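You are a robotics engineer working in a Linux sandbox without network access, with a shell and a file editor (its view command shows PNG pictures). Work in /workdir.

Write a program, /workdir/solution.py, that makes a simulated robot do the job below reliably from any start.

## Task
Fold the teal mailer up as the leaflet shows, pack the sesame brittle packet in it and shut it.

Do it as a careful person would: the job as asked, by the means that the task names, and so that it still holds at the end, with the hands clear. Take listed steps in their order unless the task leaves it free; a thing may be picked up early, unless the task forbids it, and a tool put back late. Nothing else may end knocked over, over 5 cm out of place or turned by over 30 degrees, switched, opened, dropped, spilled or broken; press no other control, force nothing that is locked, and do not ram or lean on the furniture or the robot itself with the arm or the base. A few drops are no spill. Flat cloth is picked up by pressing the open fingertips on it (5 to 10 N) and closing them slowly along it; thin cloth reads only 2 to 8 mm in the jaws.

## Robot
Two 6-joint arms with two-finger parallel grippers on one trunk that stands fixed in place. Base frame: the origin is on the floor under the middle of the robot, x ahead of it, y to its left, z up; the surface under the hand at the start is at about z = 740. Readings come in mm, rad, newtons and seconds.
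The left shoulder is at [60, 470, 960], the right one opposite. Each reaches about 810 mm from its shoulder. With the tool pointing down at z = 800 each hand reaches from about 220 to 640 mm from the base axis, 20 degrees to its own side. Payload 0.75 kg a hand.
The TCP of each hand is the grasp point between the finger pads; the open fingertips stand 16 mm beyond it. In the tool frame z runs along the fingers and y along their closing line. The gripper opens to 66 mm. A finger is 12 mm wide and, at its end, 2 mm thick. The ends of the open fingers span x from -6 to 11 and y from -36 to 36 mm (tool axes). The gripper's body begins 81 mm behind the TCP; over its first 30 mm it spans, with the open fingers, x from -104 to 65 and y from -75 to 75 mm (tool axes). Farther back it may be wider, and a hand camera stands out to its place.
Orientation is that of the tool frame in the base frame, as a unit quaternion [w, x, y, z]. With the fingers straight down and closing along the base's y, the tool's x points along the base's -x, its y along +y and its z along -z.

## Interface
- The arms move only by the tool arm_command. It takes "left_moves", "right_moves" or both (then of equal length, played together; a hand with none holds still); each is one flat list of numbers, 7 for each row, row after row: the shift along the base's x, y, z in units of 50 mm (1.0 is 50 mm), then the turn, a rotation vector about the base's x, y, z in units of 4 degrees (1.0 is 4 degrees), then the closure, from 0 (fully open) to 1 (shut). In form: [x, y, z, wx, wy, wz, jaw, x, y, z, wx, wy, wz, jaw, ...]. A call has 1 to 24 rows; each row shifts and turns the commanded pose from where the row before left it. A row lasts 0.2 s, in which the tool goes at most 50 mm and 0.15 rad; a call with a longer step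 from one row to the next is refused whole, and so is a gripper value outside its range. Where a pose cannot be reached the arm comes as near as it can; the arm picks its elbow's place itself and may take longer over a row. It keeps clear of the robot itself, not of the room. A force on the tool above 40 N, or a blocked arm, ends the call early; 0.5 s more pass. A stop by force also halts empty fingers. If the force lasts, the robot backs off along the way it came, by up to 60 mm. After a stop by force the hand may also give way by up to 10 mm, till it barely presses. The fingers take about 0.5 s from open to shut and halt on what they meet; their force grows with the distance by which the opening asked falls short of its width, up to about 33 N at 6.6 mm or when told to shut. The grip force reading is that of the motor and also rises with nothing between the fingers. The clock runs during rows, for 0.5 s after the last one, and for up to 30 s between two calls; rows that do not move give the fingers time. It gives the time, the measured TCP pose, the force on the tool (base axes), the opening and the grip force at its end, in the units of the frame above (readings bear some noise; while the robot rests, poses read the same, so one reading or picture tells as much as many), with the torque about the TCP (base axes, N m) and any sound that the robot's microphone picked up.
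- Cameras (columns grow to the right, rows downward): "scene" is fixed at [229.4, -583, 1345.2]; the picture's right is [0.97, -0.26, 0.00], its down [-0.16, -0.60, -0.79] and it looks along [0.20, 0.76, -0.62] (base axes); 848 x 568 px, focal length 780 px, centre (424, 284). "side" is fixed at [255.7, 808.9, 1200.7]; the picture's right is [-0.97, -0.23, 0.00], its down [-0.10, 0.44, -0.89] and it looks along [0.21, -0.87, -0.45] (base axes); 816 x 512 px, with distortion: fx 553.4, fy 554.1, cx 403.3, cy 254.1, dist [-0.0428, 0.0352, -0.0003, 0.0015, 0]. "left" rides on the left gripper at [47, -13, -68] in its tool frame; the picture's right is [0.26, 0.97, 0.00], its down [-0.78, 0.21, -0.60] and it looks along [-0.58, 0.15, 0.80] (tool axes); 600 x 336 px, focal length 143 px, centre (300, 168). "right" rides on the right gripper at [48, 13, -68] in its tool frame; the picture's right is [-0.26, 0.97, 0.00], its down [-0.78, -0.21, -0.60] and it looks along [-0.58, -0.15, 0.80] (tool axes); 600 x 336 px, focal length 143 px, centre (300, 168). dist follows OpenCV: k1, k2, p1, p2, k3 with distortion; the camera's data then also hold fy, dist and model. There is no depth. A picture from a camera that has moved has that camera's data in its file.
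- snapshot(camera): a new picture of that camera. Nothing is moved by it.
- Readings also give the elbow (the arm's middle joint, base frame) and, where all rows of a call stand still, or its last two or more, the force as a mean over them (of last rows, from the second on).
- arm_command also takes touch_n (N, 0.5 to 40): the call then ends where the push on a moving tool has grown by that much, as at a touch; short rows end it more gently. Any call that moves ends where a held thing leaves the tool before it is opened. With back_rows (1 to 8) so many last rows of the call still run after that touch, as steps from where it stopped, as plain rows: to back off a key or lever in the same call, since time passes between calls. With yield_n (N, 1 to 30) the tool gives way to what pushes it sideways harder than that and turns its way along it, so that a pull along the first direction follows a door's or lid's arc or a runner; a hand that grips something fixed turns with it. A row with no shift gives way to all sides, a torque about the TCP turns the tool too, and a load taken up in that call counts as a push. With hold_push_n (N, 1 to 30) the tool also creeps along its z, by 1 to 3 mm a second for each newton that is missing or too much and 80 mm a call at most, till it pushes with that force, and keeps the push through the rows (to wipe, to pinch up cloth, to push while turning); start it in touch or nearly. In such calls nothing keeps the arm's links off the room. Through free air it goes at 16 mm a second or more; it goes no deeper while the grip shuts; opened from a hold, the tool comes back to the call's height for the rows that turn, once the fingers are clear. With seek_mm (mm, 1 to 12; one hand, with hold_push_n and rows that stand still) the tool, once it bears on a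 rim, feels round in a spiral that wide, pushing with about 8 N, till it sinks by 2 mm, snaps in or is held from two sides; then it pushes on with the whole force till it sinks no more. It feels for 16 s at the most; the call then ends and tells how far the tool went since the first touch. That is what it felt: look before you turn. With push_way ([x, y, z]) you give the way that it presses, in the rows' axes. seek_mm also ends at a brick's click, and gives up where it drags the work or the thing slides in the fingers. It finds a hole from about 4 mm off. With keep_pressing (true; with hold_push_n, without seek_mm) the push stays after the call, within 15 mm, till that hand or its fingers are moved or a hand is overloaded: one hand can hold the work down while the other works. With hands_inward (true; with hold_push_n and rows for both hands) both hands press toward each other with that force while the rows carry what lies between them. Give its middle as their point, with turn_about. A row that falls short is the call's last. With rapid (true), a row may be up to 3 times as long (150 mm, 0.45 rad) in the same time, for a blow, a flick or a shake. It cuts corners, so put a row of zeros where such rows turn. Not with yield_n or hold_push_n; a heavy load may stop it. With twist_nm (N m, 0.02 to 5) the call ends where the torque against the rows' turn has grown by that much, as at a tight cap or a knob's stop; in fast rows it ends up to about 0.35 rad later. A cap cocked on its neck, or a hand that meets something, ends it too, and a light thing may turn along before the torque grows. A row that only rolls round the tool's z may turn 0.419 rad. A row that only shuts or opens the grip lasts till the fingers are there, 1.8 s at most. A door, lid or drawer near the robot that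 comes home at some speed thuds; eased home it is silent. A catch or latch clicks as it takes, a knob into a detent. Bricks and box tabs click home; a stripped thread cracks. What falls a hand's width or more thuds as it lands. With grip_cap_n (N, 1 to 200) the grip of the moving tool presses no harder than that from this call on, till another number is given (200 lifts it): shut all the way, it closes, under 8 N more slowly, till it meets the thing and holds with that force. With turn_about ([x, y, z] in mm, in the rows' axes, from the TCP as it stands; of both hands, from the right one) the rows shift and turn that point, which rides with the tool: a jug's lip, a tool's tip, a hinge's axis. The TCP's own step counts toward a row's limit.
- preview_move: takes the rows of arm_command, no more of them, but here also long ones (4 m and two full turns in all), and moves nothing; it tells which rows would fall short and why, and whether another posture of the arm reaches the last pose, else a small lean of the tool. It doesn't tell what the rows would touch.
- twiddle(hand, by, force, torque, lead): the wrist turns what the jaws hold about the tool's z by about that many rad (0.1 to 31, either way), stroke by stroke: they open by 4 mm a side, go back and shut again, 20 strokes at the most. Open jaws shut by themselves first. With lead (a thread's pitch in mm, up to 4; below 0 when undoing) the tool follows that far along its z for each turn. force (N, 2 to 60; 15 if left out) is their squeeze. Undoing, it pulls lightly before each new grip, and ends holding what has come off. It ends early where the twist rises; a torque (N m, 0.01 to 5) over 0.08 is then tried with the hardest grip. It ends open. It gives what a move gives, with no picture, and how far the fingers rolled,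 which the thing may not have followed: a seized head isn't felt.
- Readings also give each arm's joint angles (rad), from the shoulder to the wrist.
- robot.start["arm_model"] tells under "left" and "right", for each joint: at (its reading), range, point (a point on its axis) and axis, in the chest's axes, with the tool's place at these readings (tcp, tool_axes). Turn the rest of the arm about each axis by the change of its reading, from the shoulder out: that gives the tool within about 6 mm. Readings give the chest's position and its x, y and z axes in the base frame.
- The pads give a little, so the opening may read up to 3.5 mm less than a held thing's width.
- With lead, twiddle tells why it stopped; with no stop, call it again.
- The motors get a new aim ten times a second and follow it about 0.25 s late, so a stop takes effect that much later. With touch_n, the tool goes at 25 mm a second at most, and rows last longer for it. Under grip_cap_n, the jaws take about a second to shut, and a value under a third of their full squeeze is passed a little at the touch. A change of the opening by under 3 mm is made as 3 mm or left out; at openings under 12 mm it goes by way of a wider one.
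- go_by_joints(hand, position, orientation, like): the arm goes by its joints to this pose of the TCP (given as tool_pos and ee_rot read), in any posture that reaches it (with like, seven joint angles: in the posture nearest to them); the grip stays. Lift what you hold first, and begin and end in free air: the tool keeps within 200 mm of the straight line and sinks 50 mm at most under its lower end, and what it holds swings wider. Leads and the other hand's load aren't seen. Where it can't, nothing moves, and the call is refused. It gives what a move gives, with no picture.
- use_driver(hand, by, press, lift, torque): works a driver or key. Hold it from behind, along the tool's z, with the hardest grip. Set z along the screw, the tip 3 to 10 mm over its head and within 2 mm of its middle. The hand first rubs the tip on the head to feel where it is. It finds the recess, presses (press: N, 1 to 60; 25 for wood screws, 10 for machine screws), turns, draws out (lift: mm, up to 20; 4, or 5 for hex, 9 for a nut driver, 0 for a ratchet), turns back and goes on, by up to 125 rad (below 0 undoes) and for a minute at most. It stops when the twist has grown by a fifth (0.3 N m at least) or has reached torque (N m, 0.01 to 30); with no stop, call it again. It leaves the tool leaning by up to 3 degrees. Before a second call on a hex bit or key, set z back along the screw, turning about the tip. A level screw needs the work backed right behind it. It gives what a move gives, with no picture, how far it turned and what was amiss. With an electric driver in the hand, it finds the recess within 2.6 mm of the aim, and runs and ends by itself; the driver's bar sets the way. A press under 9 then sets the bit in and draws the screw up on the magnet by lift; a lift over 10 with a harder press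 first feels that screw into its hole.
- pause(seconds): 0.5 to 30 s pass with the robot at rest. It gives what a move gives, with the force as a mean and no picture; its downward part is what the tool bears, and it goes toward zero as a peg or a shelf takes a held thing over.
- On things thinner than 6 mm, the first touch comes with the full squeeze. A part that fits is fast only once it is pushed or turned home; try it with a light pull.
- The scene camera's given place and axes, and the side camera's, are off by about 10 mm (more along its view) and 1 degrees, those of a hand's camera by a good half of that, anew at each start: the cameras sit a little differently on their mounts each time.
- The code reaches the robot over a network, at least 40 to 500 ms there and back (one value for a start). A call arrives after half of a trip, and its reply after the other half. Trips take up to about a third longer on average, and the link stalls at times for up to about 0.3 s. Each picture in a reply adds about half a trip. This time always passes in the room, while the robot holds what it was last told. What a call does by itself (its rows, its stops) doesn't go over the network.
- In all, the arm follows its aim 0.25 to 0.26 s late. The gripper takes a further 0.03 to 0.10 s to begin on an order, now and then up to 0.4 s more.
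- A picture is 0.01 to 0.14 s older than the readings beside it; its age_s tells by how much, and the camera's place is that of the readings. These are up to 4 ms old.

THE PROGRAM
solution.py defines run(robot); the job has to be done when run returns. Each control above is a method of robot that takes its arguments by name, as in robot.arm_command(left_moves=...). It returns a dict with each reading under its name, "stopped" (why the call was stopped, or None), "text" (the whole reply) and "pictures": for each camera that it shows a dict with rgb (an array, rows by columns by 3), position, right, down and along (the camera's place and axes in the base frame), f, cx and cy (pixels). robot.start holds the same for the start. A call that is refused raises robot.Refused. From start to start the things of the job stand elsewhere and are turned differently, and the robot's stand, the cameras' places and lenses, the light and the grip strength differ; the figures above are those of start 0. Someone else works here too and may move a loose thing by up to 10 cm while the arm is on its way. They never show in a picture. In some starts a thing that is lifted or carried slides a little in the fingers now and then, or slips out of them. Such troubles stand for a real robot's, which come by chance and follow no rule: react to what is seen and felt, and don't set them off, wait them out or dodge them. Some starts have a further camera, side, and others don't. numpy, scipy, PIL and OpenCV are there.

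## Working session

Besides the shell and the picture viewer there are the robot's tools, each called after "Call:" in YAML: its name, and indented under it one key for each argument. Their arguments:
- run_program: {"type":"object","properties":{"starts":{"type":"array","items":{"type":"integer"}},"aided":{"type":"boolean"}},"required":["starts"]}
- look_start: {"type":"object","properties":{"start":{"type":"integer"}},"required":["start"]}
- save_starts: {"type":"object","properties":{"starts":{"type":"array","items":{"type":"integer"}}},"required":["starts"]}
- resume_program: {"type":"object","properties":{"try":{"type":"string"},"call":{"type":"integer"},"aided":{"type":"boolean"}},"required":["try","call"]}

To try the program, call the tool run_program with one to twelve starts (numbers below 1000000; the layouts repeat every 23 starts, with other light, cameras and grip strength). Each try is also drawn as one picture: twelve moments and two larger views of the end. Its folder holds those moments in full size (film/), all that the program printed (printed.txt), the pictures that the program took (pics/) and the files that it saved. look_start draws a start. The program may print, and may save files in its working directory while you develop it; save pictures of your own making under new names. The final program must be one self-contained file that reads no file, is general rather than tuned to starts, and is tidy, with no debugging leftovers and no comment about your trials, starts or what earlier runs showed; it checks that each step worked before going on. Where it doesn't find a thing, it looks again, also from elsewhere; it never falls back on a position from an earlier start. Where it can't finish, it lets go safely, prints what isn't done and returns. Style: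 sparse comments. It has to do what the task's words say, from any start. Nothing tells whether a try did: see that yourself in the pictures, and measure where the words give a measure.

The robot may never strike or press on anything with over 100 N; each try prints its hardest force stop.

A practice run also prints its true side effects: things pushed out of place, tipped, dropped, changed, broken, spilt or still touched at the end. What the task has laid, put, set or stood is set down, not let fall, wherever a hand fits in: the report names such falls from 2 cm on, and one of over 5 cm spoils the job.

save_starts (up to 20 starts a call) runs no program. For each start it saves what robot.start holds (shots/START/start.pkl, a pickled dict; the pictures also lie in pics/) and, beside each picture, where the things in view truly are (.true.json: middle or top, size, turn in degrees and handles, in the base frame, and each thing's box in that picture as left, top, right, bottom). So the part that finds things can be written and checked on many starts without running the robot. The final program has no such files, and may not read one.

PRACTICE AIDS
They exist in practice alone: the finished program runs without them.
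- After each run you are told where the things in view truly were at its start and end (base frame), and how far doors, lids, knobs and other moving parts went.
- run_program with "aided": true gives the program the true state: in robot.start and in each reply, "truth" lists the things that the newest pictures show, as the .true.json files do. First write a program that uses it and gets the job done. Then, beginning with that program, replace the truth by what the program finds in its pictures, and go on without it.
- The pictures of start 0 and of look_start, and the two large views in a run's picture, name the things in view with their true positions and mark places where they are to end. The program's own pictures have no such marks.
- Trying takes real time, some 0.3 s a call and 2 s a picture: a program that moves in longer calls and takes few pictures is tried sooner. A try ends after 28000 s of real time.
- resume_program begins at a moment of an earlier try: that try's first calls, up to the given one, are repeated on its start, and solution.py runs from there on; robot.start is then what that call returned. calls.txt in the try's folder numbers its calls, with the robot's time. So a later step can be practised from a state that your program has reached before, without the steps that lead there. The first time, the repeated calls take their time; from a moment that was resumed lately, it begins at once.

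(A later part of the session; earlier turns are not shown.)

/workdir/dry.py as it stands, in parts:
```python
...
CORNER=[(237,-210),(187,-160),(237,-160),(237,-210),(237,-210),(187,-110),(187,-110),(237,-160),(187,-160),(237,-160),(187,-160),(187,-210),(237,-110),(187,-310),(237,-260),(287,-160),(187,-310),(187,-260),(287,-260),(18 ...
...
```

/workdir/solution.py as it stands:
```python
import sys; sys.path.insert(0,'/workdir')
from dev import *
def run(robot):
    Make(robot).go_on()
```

```bash
cd /workdir && sed -n 300,335p steps.py; ./lg 170; ls runs | tail -25
```

```text
        """Take the front wall between the fingers; once the wings are folded, only its middle is free."""
        s, height, via = self.side_of(hand), 37, -4
        if self.angle(hand.name + " wing") > 40:
            off_middle, lean, height, via = -8, 10, 29, -25
        self.enter(hand, (off_middle * s, self.wall("front", height), height), (lean * s, 0, -90 - 90 * s), 0.4, TIP,
                   height=120, clear=67 - height, via=(0, via))
        self.go(hand, ((off_middle * s, self.wall("front", height), height),), (None, None, 1), (), (), step=8)
        self.belief.loosen(2)

    def clamp(self, hand):
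        self.pinch_front(hand, 35, 28)
        self.bear(hand, hand.at(), DOWN * 11)
        self.belief.expect("front", max(self.angle("front"), 89), 3)
        self.note("clamped", hand)

    def unclamp(self, hand):
        here = self.local(hand)
        self.go(hand, (None, None, None, (0, 0, 0)), (None, None, 0.5), (), ((*here[:2], 72),), ((here[0], -85, 85),),
                ((here[0] + 50 * self.side_of(hand), -80, 130),), learn=True)
        self.belief.expect("front", self.angle("front") - 3, 5)
        self.belief.loosen(2)

    def fold_ear(self, hand, name):
        s, back = self.side_of(hand), name == "back"
        hinge = Hinge((82.4 * s, self.wall(name, 30), 24), (s, 0, 0), (0, -1 if back else 1, 0))
        if back:
            way = [(-52, 54, 48, -10, 20), (-30, 42, 48, -10, 25), (0, 42, 40, -8, 35), (30, 42, 30, -10, 45),
                   (65, 42, 20, -10, 55), (100, 40, 18, -12, 62), (125, 40, 12, -20, 70), (144, 38, 12, -22, 70)]
        else:
            way = [(-35, 42, 18, -5, 82), (45, 40, 18, -5, 82), (120, 38, 18, -5, 82), (135, 38, 15, -2, 82)]
        way = [(a, r, (s * u, v, -90 - camera * s), 0, 2.5 * (a > 0)) for a, r, u, v, camera in way]
        self.enter(hand, hinge.at(*way[0][:2]), way[0][2], 1, TIP, height=110, via=(25 * s, 0))
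        self.arc(hand, hinge, *way, step=12)
        self.robot.pause(seconds=4)
        self.note("ear over", hand)
        lean = way[-2][2]
7 inspect   0.85/549 @ 423 -15 4 err 3 -2 0 
12 packet seen [ 468.5 -189.    24. ] 
== 12 the packet out of the way try 0 cpu 4 [ 186. -261.]
14 packet seen [ 468.8 -186.2   25. ] 
16 packet seen [ 470.2 -186.2   24. ] 
23 packet down 47.7  [  66.1 -211.3   12.1] F [-5 -3 10] max 3 11
25 packet seen [ 502.8 -223.2    0. ] 
29 inspect   0.85/504 @ 423 -15 4 err 3 -2 0 
== 29 the front wall creased try 0 cpu 6 [ 186. -261.]
31 look  l 0.85/140 @ 421 -14 4 err 1 -1 0 
33 look  l 0.81/104 @ 420 -15 4 err 0 -2 0 
36 look  r 0.89/86 @ 421 -15 4 err 1 -2 0 
38 look  r 0.89/94 @ 421 -14 4 err 1 -1 0 
43 dragged  [  1.  -70.4   4.9] F [  1 -11  11] max 11 15
48 inspect   0.86/507 @ 390 49 -20 err 1 0 0 
50 look  l 0.72/145 @ 390 49 -20 err 1 0 0 
52 look  l 0.64/128 @ 390 49 -20 err 1 0 0 
55 look  r 0.89/112 @ 390 49 -20 err 1 0 0 
57 look  r 0.91/111 @ 391 49 -20 err 2 0 0 
63 dragged  [ 51.4 -84.9   4.4] F [ 4 11  3] max 12 12
68 inspect   0.85/545 @ 377 49 -41 err 2 0 0 
70 look  r 0.84/127 @ 377 49 -41 err 2 0 0 
72 look  r 0.90/128 @ 377 50 -41 err 2 1 0 
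74 hold  [ -1.5 -66.7   4. ] F [-2  6 12] max 3 13
76 look  l 0.85/79 @ 376 50 -41 err 1 2 0 
78 look  l 0.77/99 @ 376 50 -41 err 1 2 0 
80 landed  [ -4.  273.3   3.2] F [-9 -3  7] max 11 13
81 edge  [ -4.9 268.3   3.2] F [ 0 10  9] max 13 14
83 peel  [ -7.2 216.4 110.9] F [11  4 -3] max 11 15
84 peeled  [ -4.5 284.8  49.7] F [-12  -5   2] max 12 15
86 under  [ -3.7 262.4  23.1] F [14  6 -5] max 15 14
88 swept  [ -4.4  19.6 296.5] F [-14   0  -5] max 14 15
97 inspect   0.89/461 @ 375 47 -40 err 2 0 0 
== 97 the front wall creased try 1 cpu 9 
99 look  r 0.84/127 @ 375 47 -40 err 2 0 0 
101 look  r 0.89/129 @ 375 47 -40 err 2 0 0 
104 hold  [  0.6 -67.9   3.7] F [ 0  5 16] max 5 16
106 look  l 0.85/80 @ 374 47 -40 err 1 1 0 
108 look  l 0.79/88 @ 374 48 -40 err 1 2 0 
110 landed  [ -7.2 271.    2.9] F [-12  -4   7] max 14 17
111 edge  [ -1.7 260.1   2.9] F [ 0  6 12] max 13 16
113 peel  [ -4.1 210.1 111. ] F [ 3  1 -5] max 5 18
114 peeled  [ -0.4 276.8  54.8] F [-12  -5   1] max 13 17
116 under  [  0.9 255.2  30.1] F [14  7 -5] max 15 17
118 swept  [  4.9  15.6 296.7] F [-15   1  -6] max 16 17
127 inspect   0.89/468 @ 373 47 -40 err 2 1 0 
== 127 the front wall creased try 2 cpu 9 
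129 look  r 0.85/126 @ 373 47 -40 err 2 1 0 
131 look  r 0.89/129 @ 373 46 -40 err 2 0 0 
134 hold  [ -0.2 -68.4   3.4] F [ 1  8 16] max 5 17
136 look  l 0.86/81 @ 372 46 -40 err 1 1 0 
138 look  l 0.79/89 @ 372 47 -39 err 1 2 1 
140 landed  [ -6.9 270.5   2.7] F [0 0 9] max 8 15
141 edge  [ -4.3 250.2   9.6] F [4 2 1] max 4 17
143 peel  [-10.3 201.5 109.9] F [ 2  1 -5] max 5 16
144 peeled  [ -5.5 264.7  58.8] F [-11  -3   1] max 11 15
146 under  [ -4.1 243.1  35.3] F [13  4 -4] max 14 15
148 swept  [  0.1  12.1 292. ] F [-14   3  -5] max 14 16
157 inspect   0.86/487 @ 371 44 -40 err 1 1 0 
== 157 the front wall creased try 3 cpu 10 
STOP
END 157 [370.  43. -40.] {'w-': 0, 'be-': 0, 'lid': 0, 'B': 0, 'T': 1, 'o-': 0, 't-': 0, 'i-': 0, 'w+': 0, 'be+': 0, 'fe-': 0, 'F': 0, 'fe+': 0, 'o+': 0, 't+': 0, 'i+': 0
031_start19
032_start19
033_start19
034_start19
035_start19
036_start19
037_start19
038_start19
039_start19
040_start19
041_start19
042_start19
043_start19
044_start19
045_start19
046_start19
047_start19
048_start19
049_start19
050_start19
051_start19
052_start19
053_start19
054_start19
056_start19
```

```bash
cd /workdir && cat sight.py
```

```text
import cv2

from core import *

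HALF = 1.35


def flat_pattern():
    """Panels as name: (parent, a point on the crease, the way out from it, outline), u along the box, v to the lid."""
    def mirrored(half):
        return half + [(-u, v) for u, v in half[::-1]]

    def arc(u, v, radius, end):
        return [(u + radius * c, v + radius * s) for c, s in map(cos_sin, np.linspace(0, end, 5))]
    panels = {"base": (None, (0, 0), (0, 1), mirrored([(85.9, -54), (85.9, 54)])),
              "front": ("base", (0, -54), (0, -1), mirrored([(83.5, -54), (83.5, -107.8)] + arc(0, -107.8, 10.5, 80))),
              "back": ("base", (0, 54), (0, 1), mirrored([(83.5, 54), (83.5, 107)])),
              "lid": ("back", (0, 107), (0, 1), mirrored([(76, 107), (76, 211.6)])),
              "tuck": ("lid", (0, 211.6), (0, 1), mirrored([(70.4, 211.6)] + arc(48.4, 238.3, 22, 90)))}
    ear = [(82.4, 56.7), (130, 56.7), (133.3, 60), (133.3, 89.7), (108, 104), (82.4, 106)]
    wing = [(74.5, 206.5), (119.3, 191), (119.3, 155), (112, 141), (103, 127.8), (91, 116), (79, 108.8), (74.5, 108.8)]
    for s, side in ((-1, "left "), (1, "right ")):
        for name, parent, outline in (
                ("front ear", "front", [(u, -v) for u, v in ear]), ("back ear", "back", ear),
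                ("outer", "base", [(85.9, 55.5), (138.8, 55.5), (138.8, -55.5), (85.9, -55.5)]),
                ("top", side + "outer", [(138.8, 51.5), (145.6, 51.5), (145.6, -51.5), (138.8, -51.5)]),
                ("inner", side + "top", [(145.6, 51.3), (198.7, 48.5), (198.7, -48.5), (145.6, -51.3)]),
                ("wing", "lid", wing)):
            panels[side + name] = (parent, (s * outline[0][0], 0), (s, 0), [(s * u, v) for u, v in outline])
    return panels


class Blank:
    """The mailer as flat panels of board on hinges."""

    GRAIN, CORNER = 0.25, np.array([-210, -115])

    def __init__(self):
        panels = flat_pattern()
        self.names = list(panels)
        self.parent = [self.names.index(p[0]) if p[0] else -1 for p in panels.values()]
        self.pivot = np.array([(*p[1], 0) for p in panels.values()], float)
        self.axis = np.array([(p[2][1], -p[2][0], 0) for p in panels.values()], float)
        count = len(panels)
        self.carries, self.joined = np.eye(count, dtype=bool), np.zeros((count, count + 1), bool)
        self.map, rims = np.full((1530, 1680), count, np.uint8), []
        for k, (_, _, _, outline) in enumerate(panels.values()):
            if k:
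                self.carries[:, k] |= self.carries[:, self.parent[k]]
                self.joined[k, self.parent[k]] = self.joined[self.parent[k], k] = True
            rims += self.cut(np.array(outline, float), k, k)
        for corner in ((1, 1), (1, -1), (-1, 1), (-1, -1)):
            rims += self.cut(np.array([(75.4, 18.3), (80, 18.3), (80, 40.4), (75.4, 40.4)]) * corner, 0, count)
        rims = np.array(rims)
        self.rim, self.outward, self.rim_panel = rims[:, :3], rims[:, 3:6], rims[:, 6].astype(int)
        coarse = self.map[20::44, 20::44]
        v, u = np.nonzero(coarse < count)
        self.dots, self.dot_panel = np.c_[(np.c_[u, v] * 44 + 20) * self.GRAIN + self.CORNER, 0 * u], coarse[v, u]
        solid = cv2.morphologyEx(np.pad(coarse < count, 4).astype("u1"), cv2.MORPH_CLOSE, np.ones((3, 3)))
        self.inner_dots = self.dots[cv2.erode(solid, np.ones((5, 5)))[v + 4, u + 4] > 0]

    def cut(self, outline, panel, fill):
        """Paint an outline into the map; gives points along it with their outward directions."""
        cv2.fillPoly(self.map, [np.round((outline - self.CORNER) / self.GRAIN).astype("i4")], fill)
        sense = np.sign(cv2.contourArea(outline.astype("f4"), oriented=True)) * (1 if fill == panel else -1)
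        points = []
        for a, b in zip(outline, np.roll(outline, -1, 0)):
            n, (du, dv) = max(1, int(np.linalg.norm(b - a) / 4)), sense * unit(b - a)
            points += [(*(a + (b - a) * (k + 0.5) / n), 0, dv, -du, 0, panel) for k in range(n)]
        return points

    def frames(self, shape):
        """Axes and origin of each panel for a pose (x, y, yaw) followed by the hinge angles."""
        spins = turn(self.axis * np.radians(shape[2:2 + len(self.names), None]))
        R, t = [about_z(shape[2])], [np.array([*shape[:2], TABLE + HALF])]
        for parent, pivot, spin in list(zip(self.parent, self.pivot, spins))[1:]:
            t.append(t[parent] + R[parent] @ (pivot - spin @ pivot))
            R.append(R[parent] @ spin)
        return np.array(R), np.array(t)

    def cast(self, frames, eye, rays):
        """Which panel each ray meets first (-1 for none), and whether on a teal face rather than a cut edge."""
        depth, panel, teal = np.full(len(rays), np.inf), np.full(len(rays), -1), np.zeros(len(rays), bool)
        for k, (R, t) in enumerate(zip(*frames)):
            origin, way = (eye - t) @ R, rays @ R + 1e-9
            reach = (np.sign(origin[2]) * np.array([[HALF], [0], [-HALF]]) - origin[2]) / way[:, 2]
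            u, v = [np.clip((origin[i] - self.CORNER[i] + reach * way[:, i]) / self.GRAIN + 0.5, 0, n - 1).astype(int)
                    for i, n in enumerate(self.map.shape[::-1])]
            found = self.map[v, u]
            hit = (found == k).any(0) & (reach[1] > 0) & (reach[1] < depth)
            depth[hit], panel[hit] = reach[1, hit], k
            teal[hit] = ((found[0] == k) | self.joined[k, found[0]])[hit]
        return panel, teal

    def contour(self, frames, view):
        """Visible edges of the teal: points, their panels, pixels and the picture's directions out of the teal."""
        R, t = (f[self.rim_panel] for f in frames)
        middle, outward = np.einsum("nij,nj->ni", R, self.rim) + t, np.einsum("nij,nj->ni", R, self.outward)
        near = R[:, :, 2] * HALF * np.sign(((view.eye - t) * R[:, :, 2]).sum(1, keepdims=True))
        index = np.r_[np.arange(len(t)), np.nonzero(((view.eye - middle) * outward).sum(1) > 0)[0]]
        points = np.r_[middle + near, (middle - near)[index[len(t):]]]
        seen = view.shows(points)
        points, index = points[seen], index[seen]
        pixels = view.pixels(points)
        along = view.pixels(points + np.cross(R[index, :, 2], outward[index])) - pixels
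        spacing = np.linalg.norm(along, axis=1) + 1e-9
        normals = along[:, ::-1] * [1, -1] / spacing[:, None]
        aside = normals @ view.axes[:, :2].T * (view.depth(points) / view.focal[0])[:, None]
        rays = np.concatenate([points + k * aside - view.eye for k in (-0.7, 0.7, -1.8, 1.8)])
        panel, teal = (a.reshape(4, -1) for a in self.cast(frames, view.eye, rays))
        keep = (panel[:2] == self.rim_panel[index]).any(0) & (teal[0] != teal[1]) & (teal[:2] == teal[2:]).all(0)
        normals *= np.where(teal[0], 1, -1)[:, None]
        return points[keep], self.rim_panel[index][keep], pixels[keep], normals[keep], 4 * spacing[keep]


def sample(image, pixels):
    return cv2.remap(image, *np.moveaxis(pixels.astype("f4"), -1, 0), cv2.INTER_LINEAR, borderMode=cv2.BORDER_REPLICATE)


class View:
    """A picture with its camera's place, and what in it is teal or is the dark robot."""

    def __init__(self, name, picture):
        self.name, self.rgb = name, picture["rgb"]
        self.eye = np.array(picture["position"], float)
        self.axes = Rotation.from_matrix(np.array([picture[k] for k in ("right", "down", "along")]).T).as_matrix()
        self.given = (self.eye, self.axes)
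        self.focal = np.array([picture["f"], picture.get("fy", picture["f"])], float)
        self.centre, self.lens = np.array([picture["cx"], picture["cy"]]) - 0.5, picture.get("dist")
        rgb = cv2.GaussianBlur(self.rgb.astype("f4"), (0, 0), 0.7)
        some = rgb[::4, ::4].reshape(-1, 3) + 1
        greys = np.r_[some[(some.min(1) > 0.72 * some.max(1)) & (some.max(1) > np.median(some.max(1)))], np.ones((300, 3))]
        red, green, blue = cv2.split(rgb / np.median(greys / greys[:, 1:2], axis=0).astype("f4"))
        self.warmth = np.log((red + 6) / (blue + 6))
        self.light, self.chroma = np.maximum(red, np.maximum(green, blue)), (green + blue) / 2 - red
        self.purity = self.chroma / (self.light + 12) * (np.abs(green - blue) < 0.6 * np.abs(self.chroma) + 8)
        self.teal = np.clip((self.purity - 0.2) / 0.15, 0, 1)
        dark = (self.light < 0.45 * np.percentile(self.light, 92)) & (np.abs(self.chroma) < 13)
        self.dark = cv2.dilate(cv2.morphologyEx(dark.astype("f4"), cv2.MORPH_OPEN, np.ones((6, 6))), np.ones((5, 5)))

    def depth(self, points):
        return (points - self.eye) @ self.axes[:, 2]

    def pixels(self, points):
        local = (points - self.eye) @ self.axes
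        flat = local[..., :2] / np.maximum(local[..., 2:], 1)
        if self.lens is not None:
            r2 = np.minimum((flat * flat).sum(-1, keepdims=True), 2)
            flat = flat * (1 + r2 * (self.lens[0] + r2 * (self.lens[1] + r2 * self.lens[4])))
        return flat * self.focal + self.centre

    def shows(self, points):
        pixels = self.pixels(points)
        return (self.depth(points) > 15) & ((pixels > 2) & (pixels < np.array(self.light.shape[::-1]) - 3)).all(-1)

    def scan(self, image, points, weights, poses, beyond=0):
        """For each pose of a grid, the weighted sum of an image over the points of a thing that lies so."""
        image, (shifts, yaws) = np.pad(image.astype("f4"), 1, constant_values=beyond), poses
        return np.array([sample(image, self.pixels(shifts[:, None] + points @ about_z(yaw).T) + 1) @ weights for yaw in yaws])

    def edges(self, pixels, normals, reach):
        """Offsets along the normals, and for each of them whether the teal ends there, facing the same way."""
        steps = np.arange(-reach - 3, reach + 3.1, 0.5)
        line = pixels[:, None] + steps[:, None] * normals[:, None]
        before, after = (sample(self.chroma, line + s * normals[:, None, ::-1] * [1, -1]) for s in (-1.2, 1.2))
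        chroma, purity = (before + after + sample(self.chroma, line)) / 3, sample(self.purity, line)
        drop = chroma[:, 4:-8] - chroma[:, 8:-4]
        inside, outside = purity[:, 2:-10], np.minimum(purity[:, 8:-4], purity[:, 10:-2])
        found = (inside > 0.28) & (outside < 0.62 * inside) & (drop > 0.2 * chroma[:, 2:-10] + 2)
        found &= (np.abs(before - after)[:, 6:-6] < 0.6 * drop) & (sample(self.dark, line[:, 8:-4]) < 0.5)
        left, middle, right = drop[:, :-2], drop[:, 1:-1], drop[:, 2:]
        found = found[:, 1:-1] & (middle >= left) & (middle > right)
        return steps[7:-7] + 0.25 * (left - right) / np.minimum(left + right - 2 * middle, -1e-6) * found, found


def find_mount(hand, view):
    """Where the hand's camera sits in the tool frame, from the outline of the fingertips in its picture."""
    eye, axes = (view.eye - hand.p) @ hand.R, hand.R.T @ view.axes
    half, points, tangents = hand.opening / 2, [], []
    for s in (-1, 1):
        for a, b, n in (((-9.7, half + 2.4, -8), (-2, half + 0.2, 14), 10), ((0.7, half, 16), (5.9, half, 16), 6),
                        ((8.6, half + 4.6, 13), (12.5, half + 10.9, -4), 10)):
            points += list(np.linspace(a, b, n) * [1, s, 1])
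            tangents += [s * unit(np.subtract(b, a)) * [1, s, 1]] * n
    points = np.array(points)

    def pixels(points, change):
        view.eye, view.axes = eye + change[:3], turn(change[3:]) @ axes
        return view.pixels(points)
    along = pixels(points + tangents, np.zeros(6)) - pixels(points, np.zeros(6))
    normals = along[:, ::-1] * [1, -1] / np.linalg.norm(along, axis=1, keepdims=True)
    shifts = np.mgrid[-18:18.1:1.5, -12:12.1:1.5, -18:18.1:1.5].reshape(3, -1).T
    tried, level = pixels(points - shifts[:, None], np.zeros(6)), np.log(view.light + 10)
    contrast = np.clip(sample(level, tried + 2 * normals) - sample(level, tried - 2 * normals), -0.2, 0.4).mean(1)
    change, steps = np.r_[shifts[contrast.argmax()], 0, 0, 0], np.arange(-4, 4.1, 0.25)
    for _ in range(3):
        guess = pixels(points, change)
        profile = sample(view.light, guess[:, None] + steps[:, None] * normals[:, None])
        rise = profile[:, 4:] - profile[:, :-4]
        peak = np.maximum(rise - 0.6 * rise.max(1, keepdims=True), 0) + 1e-9
        seen, trust = guess + (peak @ steps[2:-2] / peak.sum(1))[:, None] * normals, (rise.max(1) > 5) / 0.4
        change = least_squares(lambda c: np.r_[((pixels(points, c) - seen) * normals).sum(1) * trust,
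                                               c / [5, 5, 5, 0.009, 0.009, 0.009]], change, loss="soft_l1").x
    return eye + change[:3], turn(change[3:]) @ axes


class Fit:
    """A state fitted to pictures, with how much of each panel's edge was expected in them and how much found."""

    def __init__(self, x, cov, found, expected):
        self.x, self.cov, self.found, self.expected = x, cov, found, expected
        self.share, self.score = (found.sum() + 4) / (expected.sum() + 6), 1.6 * found.sum() - 0.6 * expected.sum()


class Belief:
    """The mailer's pose and hinge angles and the errors of arms and fixed cameras, with their covariance."""

    SLOTS = {"left": (19, 43), "right": (25, 49), "scene": (31,), "side": (37,)}
    JOINTS = np.array([7, 5, 5, 40, 25, 40]) / 1000
    PLAY = np.array([1.5, 3, 4, 6, 6, 6]) / 1000

    def __init__(self, hands):
        self.blank, self.hands = Blank(), {hand.name: hand for hand in hands}
        self.x = np.r_[400, 130, np.zeros(17), [0, -0.006, -0.006, 0, 0.014, 0] * 2, np.zeros(24)]
        camera = [12, 12, 12, 0.016, 0.016, 0.016]
        self.cov = np.diag(np.r_[15, 15, 4, np.full(16, 0.3), self.JOINTS, self.JOINTS, camera, camera, self.PLAY, self.PLAY] ** 2)
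        self.last_joints = {hand.name: hand.joints for hand in hands}

    def index(self, hinge):
        return self.blank.names.index(hinge) + 2

    def error(self, name, x):
        return sum(x[slot:slot + 6] for slot in self.SLOTS[name])

    def expect(self, hinge, angle, spread):
        i = self.index(hinge)
        self.cov[i], self.cov[:, i] = 0, 0
        self.x[i], self.cov[i, i] = angle, spread ** 2

    def loosen(self, shift, hinges=0.0):
        """Allow for the mailer having slid by about so many mm, and its creased hinges having turned a little."""
        spread = np.r_[shift, shift, 0.4 * shift, hinges * np.where(np.abs(self.x[3:19]) > 3, 1, 0.15)]
        self.cov[:19, :19] += np.diag(spread ** 2)

    def forget_play(self, hand):
        """The part of an arm's error that depends on its posture holds only near where it was seen."""
        slot, keep = self.SLOTS[hand.name][1], np.ones(len(self.x))
        kept = keep[slot:slot + 6] = 0.9 * np.exp(-np.linalg.norm(hand.joints - self.last_joints[hand.name]) / 0.8)
        self.x, self.cov = self.x * keep, self.cov * keep * keep[:, None]
        self.cov[slot:slot + 6, slot:slot + 6] += np.diag((1 - kept ** 2) * self.PLAY ** 2)
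        self.last_joints[hand.name] = hand.joints

    def adopt(self, fit):
        self.x, self.cov = fit.x.copy(), fit.cov.copy()
        for name, hand in self.hands.items():
            hand.correct(self.error(name, self.x))

    def aim(self, view, x):
        """Put a view's camera where a state has it; gives its turning and sliding with each of its six errors."""
        error = self.error(view.name, x)
        if view.name in self.hands:
            hand = self.hands[view.name]
            p, R, axes, points = hand.arm.chain(view.joints + error)
            view.eye, view.axes = p + R @ hand.mount[0], R @ hand.mount[1]
            return axes, np.cross(points, axes)
        view.eye, view.axes = view.given[0] + error[:3], turn(error[3:]) @ view.given[1]
        return np.r_[np.zeros((3, 3)), np.eye(3)], np.r_[np.eye(3), np.cross(view.eye, np.eye(3))]

    def measure(self, view, x):
        """The mailer's edges in a view, and how many pixels each moves with each number of the state."""
        blank, (spins, slides) = self.blank, self.aim(view, x)
        R, t = frames = blank.frames(x)
        points, panels, pixels, normals, spacing = blank.contour(frames, view)
        slope = np.stack([((view.pixels(points + d * 0.1) - pixels) * normals).sum(1) / 0.1 for d in np.eye(3)], 1)
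        moment, J = np.cross(points, slope), np.zeros((len(points), len(x)))
        axes, pivots = np.einsum("nij,nj->ni", R, blank.axis), np.einsum("nij,nj->ni", R, blank.pivot) + t
        axes[0] = -DOWN
        J[:, :2] = slope[:, :2]
        J[:, 2:19] = np.radians(moment @ axes.T + slope @ np.cross(pivots, axes).T) * blank.carries[:, panels].T
        for slot in self.SLOTS[view.name]:
            J[:, slot:slot + 6] = -moment @ spins.T - slope @ slides.T
        noise = np.hypot(0.5, 0.5 * np.linalg.norm(slope, axis=1))
        return pixels, normals, J, noise, np.minimum(spacing / 6, 1), panels

    def refine(self, views, x, narrowing=(1, 0.7, 0.5, 0.35, 0.22, 0.14, 0.08, 0.04, 0)):
        """Draw the model's edges onto the pictures', from a first guess, with the belief as the prior."""
        prior, count = np.linalg.inv(self.cov), len(self.blank.names)
        for share in narrowing:
            A, b, found, expected = prior.copy(), prior @ (self.x - x), np.zeros(count), np.zeros(count)
            for view in views:
                pixels, normals, J, noise, weight, panels = self.measure(view, x)
                if len(J):
                    spread = np.hypot(noise, np.minimum(share * np.sqrt(((J @ self.cov) * J).sum(1)), 16))
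                    offsets, ends = view.edges(pixels, normals, int(min(2.5 * spread.max(), 36)) + 1)
                    odds = ends * np.exp(-0.5 * (offsets / spread[:, None]) ** 2)
                    miss, trust = (odds * offsets).sum(1) / (odds.sum(1) + 1e-9), odds.sum(1) / (odds.sum(1) + 0.05)
                    w = weight * trust / (6 * noise ** 2 + spread ** 2)
                    A, b = A + J.T @ (J * w[:, None]), b + J.T @ (w * miss)
                    hit, clear = odds.max(1) > 0.15, sample(view.dark, (pixels + 2 * normals)[None])[0] < 0.5
                    found += np.bincount(panels, weight * hit, count)
                    expected += np.bincount(panels, weight * (hit | clear), count)
            x = x + np.linalg.solve(A, b)
        return Fit(x, np.linalg.inv(A), found, expected)

    def confirms(self, fit, hinge):
        i = self.index(hinge)
        carried = self.blank.carries[i - 2]
        return fit.cov[i, i] < 16 and fit.found[carried].sum() > 0.55 * fit.expected[carried].sum() + 1

    def sweep(self, views, x, hinge):
        """The state with the angle of one hinge that the pictures bear out best."""
        i, tries = self.index(hinge), []
        for angle in sorted(np.arange(-70, 171, 8), key=lambda a: abs(a - x[i])):
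            self.expect(hinge, angle, 4)
            self.x[3:19] = np.where(np.arange(3, 19) == i, angle, x[3:19])
            tries.append((self.refine(views, self.x, (0.6,)).score - 0.02 * abs(angle - x[i]), self.x.copy()))
        self.x = max(tries, key=lambda t: t[0])[1]
        return self.x

    def search(self, views, x, reach, spin, step):
        """The state with the pose, near its own, at which the mailer lies best on what is teal in the pictures."""
        blank, poses = self.blank, pose_grid(x, reach, spin, step, 0.7 * step)
        R, t = (f[blank.dot_panel[::5]] for f in blank.frames(np.r_[0, 0, 0, x[3:]]))
        dots = np.einsum("nij,nj->ni", R, blank.dots[::5]) + t
        for view in views:
            self.aim(view, x)
        scores = sum(v.scan(np.maximum(v.teal, 0.7 * v.dark), dots, np.ones(len(dots)), poses, 0.7) for v in views)
        return np.r_[best_pose(poses, scores), x[3:]]


def pose_grid(pose, reach, spin, step, spin_step):
    shifts = np.mgrid[-reach[0]:reach[0] + 0.1:step, -reach[1]:reach[1] + 0.1:step, :1].reshape(3, -1).T
    return shifts + [*pose[:2], 0], pose[2] + np.arange(-spin, spin + 0.1, spin_step)


def best_pose(poses, scores):
    yaw, shift = np.unravel_index(scores.argmax(), scores.shape)
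    return np.array([*poses[0][shift, :2], wrap(poses[1][yaw])])


def find_packet(views, near, reach, least=0.4, top=TABLE + 26):
    """The packet's pose from the white label in its tan top, or None."""
    ends = [(u, v) for u in (-48, -39.5, 39.5, 48) for v in (-16, 0, 16)]
    rim = [(u, v) for u in (-30, -10, 10, 30) for v in (-22, 22)]
    label = [(u, v) for u in (-34.5, -12, 12, 34.5) for v in (-17.5, 17.5)] + [(-34.5, 0), (34.5, 0)]
    points = np.array([(u, v, top) for u, v in ends + rim + label])
    weights = np.r_[np.full(len(ends), 0.7 / len(ends)), np.full(len(rim), 0.3 / len(rim)), np.full(len(label), -1 / len(label))]
    best = (least, None)
    for view in views:
        tan, pose = np.clip((view.warmth - 0.25) / 0.35, 0, 1) * (1 - view.dark), np.array([*near[:2], 0])
        for grid in ((reach, 85, 4, 10), ((6, 6), 9, 0.75, 1)):
            poses = pose_grid(pose, *grid)
            scores = view.scan(tan, points, weights, poses)
            pose = best_pose(poses, scores)
        best = max(best, (scores.max(), pose), key=lambda b: b[0])
    return best[1]


def find_corner(views, pose):
    """The grey table's near edge (x) and right end (y), where the floor and the wooden table begin."""
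    xs, ys = np.arange(150, 560, 3), np.arange(-450, pose[1] + 150, 3)
    points, grey = np.stack(np.meshgrid(xs, ys, [TABLE], indexing="ij"), -1)[:, :, 0], 0
    for view in views:
        evidence = np.where(view.dark > 0, -0.1, np.where(view.warmth < 0.2, 1, -1)).astype("f4")
        grey += sample(evidence, view.pixels(points)) * view.shows(points)
    gain = np.sign(grey)[::-1, ::-1].cumsum(0).cumsum(1)[::-1, ::-1]
    i, j = np.unravel_index(gain.argmax(), gain.shape)
    return np.array([xs[i], ys[j]], float)
```

```bash
cd /workdir && cut -c1-190 runs/040_start19/log.txt | head -40; grep -n "def find_edge" -A42 tmp/steps_v1.py; cat dry.py | head -80
```

```text
8 packet 47.7  @ 420 -13 4 [  32.7 -175.3    8. ] F [1 1 7] max 5 7
12 packet down  @ 420 -13 4 [  58.5 -244.     8.5] F [-1 -1 10] max 4 9
27 dragged  @ 395 25 -27 [ 60.6 -56.5   3.5] F [-2 13 -1] max 13 12
29 drag  @ 394 23 -28
43 dragged  @ 383 50 -36 [ 70.3 -54.4   3.8] F [  6 -10  10] max 10 15
45 drag  @ 382 50 -36
CK a 48 /workdir/runs/040_start19
54 hold  @ 382 50 -36 [ -1.9 -71.3   3.3] F [ 1 10 16] max 7 18
59 landed  @ 382 50 -36 [ -7.3 275.2   0.2] F [3 2 7] max 7 17
60 edge  @ 382 49 -36 [ -2.5 256.8   0.5] F [3 2 4] max 5 17
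62 peel B=8 T=6 lid=25 @ 379 49 -35 [ -8.3 227.5  94.4] F [ 2  7 -1] max 7 19
63 peeled lid=6 @ 379 49 -35 [ -4.6 275.9  32. ] F [-11  -4   1] max 11 17
65 under lid=6 @ 379 49 -35 [ -4.1 252.6   7.4] F [13  4 -5] max 14 18
67 swept B=14 F=53 T=3 lid=25 o+=3 o-=3 @ 367 31 -35 tilt 53 [  0.   21.9 271.5] F [-14   4  -3] max 14 19
73 creased F=25 lid=7 @ 371 38 -36
CK b 73 /workdir/runs/040_start19
79 hold F=25 lid=7 @ 370 39 -36 [-21.7 -11.2   1.6] F [ 9 -3 11] max 14 7
84 landed F=23 lid=7 @ 369 40 -36 [  30.1 -110.4    3.2] F [ -1 -10   7] max 13 12
85 edge F=22 lid=7 @ 369 40 -36 [ 31.2 -96.5   3.4] F [  0 -13   7] max 13 14
88 front over F=138 fe+=-6 fe-=-6 lid=7 @ 369 41 -36 [ 28.7 -29.   29.5] F [  0 -15   9] max 12 17
92 front F=82 lid=7 @ 368 42 -36
CK c 92 /workdir/runs/040_start19
97 hold F=82 lid=7 @ 368 42 -36 [131.8 -30.8   3. ] F [ 0  5 16] max 5 16
102 under F=82 lid=7 @ 368 42 -36 [-12.9 253.1   9. ] F [12  6 -5] max 13 17
104 back 140 B=121 F=82 T=3 lid=23 @ 368 41 -36 [-11.  -89.7 126.7] F [-10   5   2] max 11 17
105 back free B=58 F=82 T=2 lid=11 @ 368 41 -36 [-12.4 207.6 173.7] F [0 0 3] max 3 16
CK d 105 /workdir/runs/040_start19
107 back 120 B=108 F=82 lid=16 @ 368 41 -36 [-12.5 -20.6 135.6] F [2 1 4] max 5 16
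108 back 141 B=139 F=81 be+=-5 be-=-4 lid=11 @ 368 41 -36 [-16.   11.4  34.5] F [-7 -5 15] max 17 16
109 back 149 B=143 F=81 be+=-10 be-=-10 lid=11 @ 368 41 -36 [-14.6   9.3  31.3] F [-7 -2 23] max 24 16
110 alone B=146 F=81 be+=-21 be-=-21 lid=11 @ 368 41 -36 [-14.6   8.   29.2] F [-3 -4 20] max 20 5
114 lid back B=152 F=81 T=-4 be+=-41 be-=-41 lid=-59 @ 372 46 -34 [ 32.2   3.2 159.6] F [ -1 -22  -1] max 16 22
117 lid free B=156 F=81 be+=-57 be-=-57 lid=-32 @ 372 46 -34 [-15.2  17.3  18.1] F [ 2  0 12] max 11 13
122 hold B=158 F=80 be+=-63 be-=-63 fe+=-2 lid=-32 @ 372 47 -34 [130.6 -31.2   2.9] F [ 2  3 16] max 10 16
124 back rest B=91 F=80 be+=-34 be-=-34 fe+=-2 lid=-26 @ 371 46 -33 [-11.1 201.8 211.1] F [ 1  0 -5] max 4 18
126 back B=91 F=80 be+=-34 be-=-34 fe+=-2 lid=-27 @ 371 46 -33
CK e 126 /workdir/runs/040_start19
88:    def find_edge(self, hand, hinge, length, lean, inward, opening=66):
89-        """Land the open hand's outer finger outside a panel and slide it against the edge; gives its radius."""
90-        side = np.sign(tool_axes(0, 0, hinge.camera)[:, 1] @ hinge.out)
91-        outside = hinge.at(0, length + 11)
92-        self.enter(hand, outside, hinge.lean(lean), 1 - opening / 66, TIP + side * JAW * opening / 66)
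93-        self.go(hand, (outside + [0, 0, 5],), step=6)
94-        self.skim(hand, rows=10)
95-        hinge.point[2] = self.local(hand)[2]
96-        self.note("landed", hand)
97-        self.skim(hand, (self.place(hinge.at(0, length - 5)), None, None, self.way(hinge.force(0, 3, -3))), rows=3)
98-        self.note("edge", hand)
99-        r = (self.local(hand) - hinge.point) @ hinge.out
100-        hinge.point[:2] = (self.local(hand) - r * hinge.out)[:2]
101-        self.bear(hand, hand.at(), self.way(hinge.force(0, inward, -2.5)))
102-        return r
103-
104-    def peel(self, hand, hinge, length, angle, inward=11, around=2):
105-        """Raise a flat panel's edge by friction till its crease gives."""
106-        r = self.find_edge(hand, hinge, length, 20, inward)
107-        self.arc(hand, hinge, (4, r, 20, inward, 0.6), (14, r, 20, inward, around), (angle, r, 20, inward, around), step=12)
108-        self.note("peel", hand)
109-        self.arc(hand, hinge, (angle * 0.7, r, 20, inward / 2, 0), (angle * 0.45, r, 20, 0, 0),
110-                 (angle * 0.25, r + 4, 20, 0, 0), (angle * 0.25, r + 18, 20, 0, 0), step=12)
111-        self.note("peeled", hand)
112-        return r
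113-
114-    def slip_under(self, hand, hinge, edge, lean, overlap=7):
115-        self.go(hand, (hinge.at(0, edge + 14) + [0, 0, 8], hinge.lean(lean)), (hinge.at(0, edge + 10) + [0, 0, 2.5],),
116-                step=8)
117-        self.go(hand, (hinge.at(0, edge - overlap) + [0, 0, 2.5],), step=5)
118-        self.note("under", hand)
119-
120-    def crease_front(self):
121-        """Lift the blank by its lid, with the front wall held down, so that lid and front wall stay a little raised."""
122-        left, right = self.hands
123-        self.hold(right, (0, -66), (22, -28, 200), 13)
124-        lid = Hinge((-5, 107, 0), (0, 1, 0), camera=180, aside=(-10, 0))
125-        r = self.peel(left, lid, 153.3, 38) + 161
126-        front = Hinge(lid.point - [0, 161, 0], (0, 1, 0), camera=180, aside=(-10, 0))
127-        self.slip_under(left, front, r, 28)
128-        self.arc(left, front, (5, r - 14, 28, 0, 1.2), (40, r - 24, 28, 0, 1.2), (75, r - 36, 28, 0, 1.2), step=20)
129-        self.note("swept", left)
130-        self.arc(left, front, (70, r - 30, 28, 0, 0), (45, r - 18, 28, 0, 0), step=20)
import traceback,sys,os,pickle,json,runpy,numpy as np
sys.path.insert(0,'/workdir')
from xlib import *
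CORNER=[(237,-210),(187,-160),(237,-160),(237,-210),(237,-210),(187,-110),(187,-110),(237,-160),(187,-160),(237,-160),(187,-160),(187,-210),(237,-110),(187,-310),(237,-260),(287,-160),(187,-310),(187,-260),(287,-260),(187,-260),(337,-210),(187,-160),(187,-110)]
class Fake:
    class Refused(Exception): pass
    def __init__(s,n):
        s.start=pickle.load(open(f'/workdir/shots/{n}/start.pkl','rb')); T={}
        for c in ['scene','side','left','right']:
            for t in json.load(open(f'/workdir/shots/{n}/pics/000_{c}.true.json'))['things']: T[t['name']]=t
        s.start['truth']=list(T.values()); s.A={h:Arm(s.start,h) for h in H}
        s.p={h:np.array(s.start[h+'_tool_pos']) for h in H}; s.R={h:quat(s.start[h+'_ee_rot']) for h in H}
        s.qc={h:s.A[h].q0.copy() for h in H}; s.q={h:s.A[h].q0.copy() for h in H}; s.n=0; s.j={h:0 for h in H}; s.corner=CORNER[n%23]; s.said={}
    def restore(s,x):
        for a in x.hands:
            h=a.name; s.p[h],s.R[h]=a.sent; s.qc[h]=a.q.copy(); s.q[h]=a.measured.copy(); s.j[h]=a.jaw
        s.start['truth']=list(x.truth.values()); s.n=x.calls
    def lag(s,h):
        P=s.A[h].fk(s.q[h],True)[3]; r=np.hypot(*(P[4]-P[1])[:2]); b=np.array([0,-.055*r,-5.5,2,0,1.5])/1000; d=np.array([2.8,9+.024*r,7.3,3.5,4.7,3.5])/1000
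        return np.clip(s.q[h],s.qc[h]-b-d,s.qc[h]-b+d)
    def check(s):
        from hull import clash
        for k,v in clash(s.A,s.q,s.j).items():
            if v<s.worst.get(k,8): s.worst[k]=v
        import hull
        j=s.job; key=tuple(j.belief.x[:19]); bl=j.belief.blank
        if getattr(s,'key',None)!=key:
            s.key=key; R,t=bl.frames(j.belief.x); k=np.isin(bl.dot_panel,[bl.names.index(n) for n in('lid','tuck','left wing','right wing')])
            s.M=hull.cKDTree(np.einsum('nij,nj->ni',R[bl.dot_panel[k]],bl.dots[k])+t[bl.dot_panel[k]])
        for h in s.moving:
            q=np.degrees(s.q[h]); m={'q5':(abs(q[4]),17),'j6':(175-abs(q[5]),8),'q1':(70-q[1],6)}; P=hull.cloud(s.A[h],s.q[h],s.j[h])[0]
            for nm,(dx,dy,r,z) in dict(cyl=(210,-105,18,78),filt=(390,-105,27,88),cap=(110,-115,22,30),red=(145,-200,15,25)).items():
                m[nm]=(np.maximum(np.hypot(P[:,0]-s.corner[0]-dx,P[:,1]-s.corner[1]-dy)-r,P[:,2]-740-z).min(),15)
            m['bars']=(np.maximum(s.corner[1]+618-P[:,1],P[:,2]-762).min(),10)
            if j.angle('back')>40 and s.lid:
                P=P[np.linalg.norm(P-s.A[h].fk(s.q[h])[0],axis=1)>45]; m['lid']=(s.M.query(P,distance_upper_bound=20)[0].min(),10)
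            for k,(v,lim) in m.items():
                if v<s.worst.get(h+' '+k,lim): s.worst[h+' '+k]=v
    def state(s):
        r=dict(s.start); s.n+=1; r['text']=''; r['stopped']=None
        for h in H:
            p,R=s.A[h].fk(s.q[h]); o=33*(1-s.j[h]); low=min((p+R@[x,y,16])[2] for x in (0,11) for y in (-o,o))
            p[2]+=max(0,740-low); q=Rot.from_matrix(R).as_quat()
            r[h+'_tool_pos']=list(p); r[h+'_ee_rot']=[q[3],*q[:3]]; r[h+'_joint angles']=list(np.insert(s.q[h],2,0)); r[h+'_opening']=max(2*o,48*(s.cap==14))
        return r
    def arm_command(s,**k):
        s.cap=k.get('grip_cap_n',s.cap); s.worst={}; s.moving=[h for h in H if h+'_moves' in k]; n=len(k.get('left_moves') or k['right_moves'])//7; assert n<=24
        for i in range(n):
            for h in H:
                if h+'_moves' not in k: continue
                w=np.reshape(k[h+'_moves'],(-1,7))[i]
                assert np.linalg.norm(w[:3])<=1 and np.linalg.norm(w[3:6])*D(4)<=.15 and 0<=w[6]<=1
                s.p[h]=s.p[h]+w[:3]*50; s.R[h]=rv(w[3:6]*D(4))@s.R[h]; s.j[h]=w[6]
                s.qc[h],e=s.A[h].ik(s.p[h],s.R[h],s.qc[h])
                if e>1 or abs(s.qc[h][4])<.12: s.worst[h+' ik/sing']=s.qc[h][4]
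                s.q[h]=s.lag(h)
            s.check()
        if s.worst: s.say([f'{f.name}:{f.lineno}' for f in traceback.extract_stack() if ('steps' in f.filename or 'job' in f.filename) and f.name not in ('work','go','arc','enter','bring_to','hold','hold_wall')][-1:],s.worst)
        return s.state()
    cap=200; lid='lid' in sys.argv
    def say(s,where,w):
        d=s.said.setdefault(' '.join(where),{})
        for k,v in w.items(): d[k]=min(d.get(k,99),round(float(v)))
    def snapshot(s,camera): s.n+=1; return {'pictures':s.start['pictures'],'truth':s.start['truth']}
    def go_by_joints(s,hand,position,orientation,like):
        s.p[hand]=np.array(position); s.R[hand]=quat(orientation); s.qc[hand]=s.q[hand]=np.array(like)[J6]; return s.state()
    def pause(s,seconds): return s.state()
    def preview_move(s,**k): return {"text":""}
if __name__=='__main__':
    os.makedirs('/workdir/tmp/dry',exist_ok=True); os.chdir('/workdir/tmp/dry')
    for n in [int(a) for a in sys.argv[1:] if a.isdigit()]:
        f=Fake(n)
        try: runpy.run_path('/workdir/solution.py')['run'](f); print(n,f.corner,'dry ok',f.n)
        except Exception as e: print('FAIL',repr(e),[f'{x.name}:{x.lineno}' for x in traceback.extract_tb(e.__traceback__)][3:])
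        print('  ',' | '.join(k+' '+' '.join(f"{a.replace('left ','L').replace('right ','R')}={b}" for a,b in v.items()) for k,v in f.said.items()))
```

```bash
cd /workdir && python3 - <<'E'
import json
from dry import CORNER
T=json.load(open('tmp/true_poses.json'))
print(type(T), list(T.items())[:1] if isinstance(T,dict) else T[:1])
for n in range(23):
    D={}
    for c in ['scene','side','left','right']:
        for t in json.load(open(f'shots/{n}/pics/000_{c}.true.json'))['things']: D[t['name']]=t
    m=D['teal mailer']; p=D['sesame brittle packet']
    print(n,CORNER[n],[round(v) for v in m['centre'][:2]],round(m['yaw']),[round(v) for v in p['centre'][:2]],round(p['yaw']))
E
cat hull.py | head -50
```

```text
<class 'list'> [[397.0604543395103, 117.07704313258056, -0.0763776748652619]]
0 (237, -210) [397, 117] -4 [501, -177] 75
1 (187, -160) [298, 219] -79 [437, -50] 79
2 (237, -160) [410, 189] 6 [400, -60] -159
3 (237, -210) [388, 162] -66 [413, -142] 4
4 (237, -210) [374, 102] -125 [357, -127] 17
5 (187, -110) [327, 259] -131 [347, -37] 8
6 (187, -110) [319, 191] -83 [436, -4] -103
7 (237, -160) [390, 191] -28 [411, -64] 131
8 (187, -160) [406, 178] -14 [336, -45] 126
9 (237, -160) [422, 189] -93 [542, 5] 164
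10 (187, -160) [290, 134] -70 [488, -62] -145
11 (187, -210) [288, 121] -67 [472, -86] -111
12 (237, -110) [452, 176] 150 [508, -90] -131
13 (187, -310) [361, 9] -118 [348, -232] -161
14 (237, -260) [375, 82] -32 [337, -144] 0
15 (287, -160) [475, 142] 4 [563, -51] -132
16 (187, -310) [353, 103] -119 [472, -147] 6
17 (187, -260) [438, 32] 61 [379, -226] -136
18 (287, -260) [378, 64] -78 [529, -168] 61
19 (187, -260) [420, -13] 4 [466, -183] -156
20 (337, -210) [485, 98] 48 [520, -143] -151
21 (187, -160) [315, 190] -83 [346, -96] 68
22 (187, -110) [309, 197] -66 [512, 37] 0
import numpy as np
from scipy.spatial import cKDTree
def box(x,y,z,d=12):
    g=[np.linspace(a,b,max(2,int((b-a)/d)+2)) for a,b in (x,y,z)]; P=np.stack(np.meshgrid(*g),-1).reshape(-1,3)
    return P[np.any([(P[:,i]==g[i][0])|(P[:,i]==g[i][-1]) for i in range(3)],0)]
def fingers(j):
    o=33*(1-j); P=[]
    for d in np.linspace(0,97,17):
        for x in np.linspace(.5-min(d*.55,32),10.5+min(d*.19,14),4):
            for y in (o+d*.08,o+min(2+d*.5,75-o,42)): P+=[(x,y,16-d),(x,-y,16-d)]
    return np.array(P)
BODY=np.vstack([box((-35,35),(-75,75),(-111,-81)),box((-104,-35),(-30,30),(-125,-81)),box((35,65),(-30,30),(-100,-58)),box((-35,35),(-35,35),(-190,-111))])
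def cloud(A,q,j):
    p,R,J,P=A.fk(q,True); H=np.vstack([fingers(j),BODY])@R.T+p; H[:,2]+=max(0,740-H[:-len(BODY),2].min())
    return H,np.vstack([np.linspace(P[2],P[4],16),np.linspace(P[4],p-R[:,2]*190,3)])
def clash(A,q,j):
    C={h:cloud(A[h],q[h],j[h]) for h in A}; o={}
    (a,la),(b,lb)=C.values(); ta,tb=cKDTree(a),cKDTree(b)
    o['hands']=min(ta.query(b)[0].min()-8,ta.query(lb)[0].min()-35,tb.query(la)[0].min()-35,cKDTree(la).query(lb)[0].min()-70)
    for h,(a,l) in C.items():
        o[h+' table']=a[-len(BODY):,2].min()-740
        d=lambda a:np.hypot(np.maximum(a[:,0]-177,0),np.maximum(a[:,2]-833,0)).min()
        o[h+' platform']=min(d(a)-15,d(l)-50)
    return o
```

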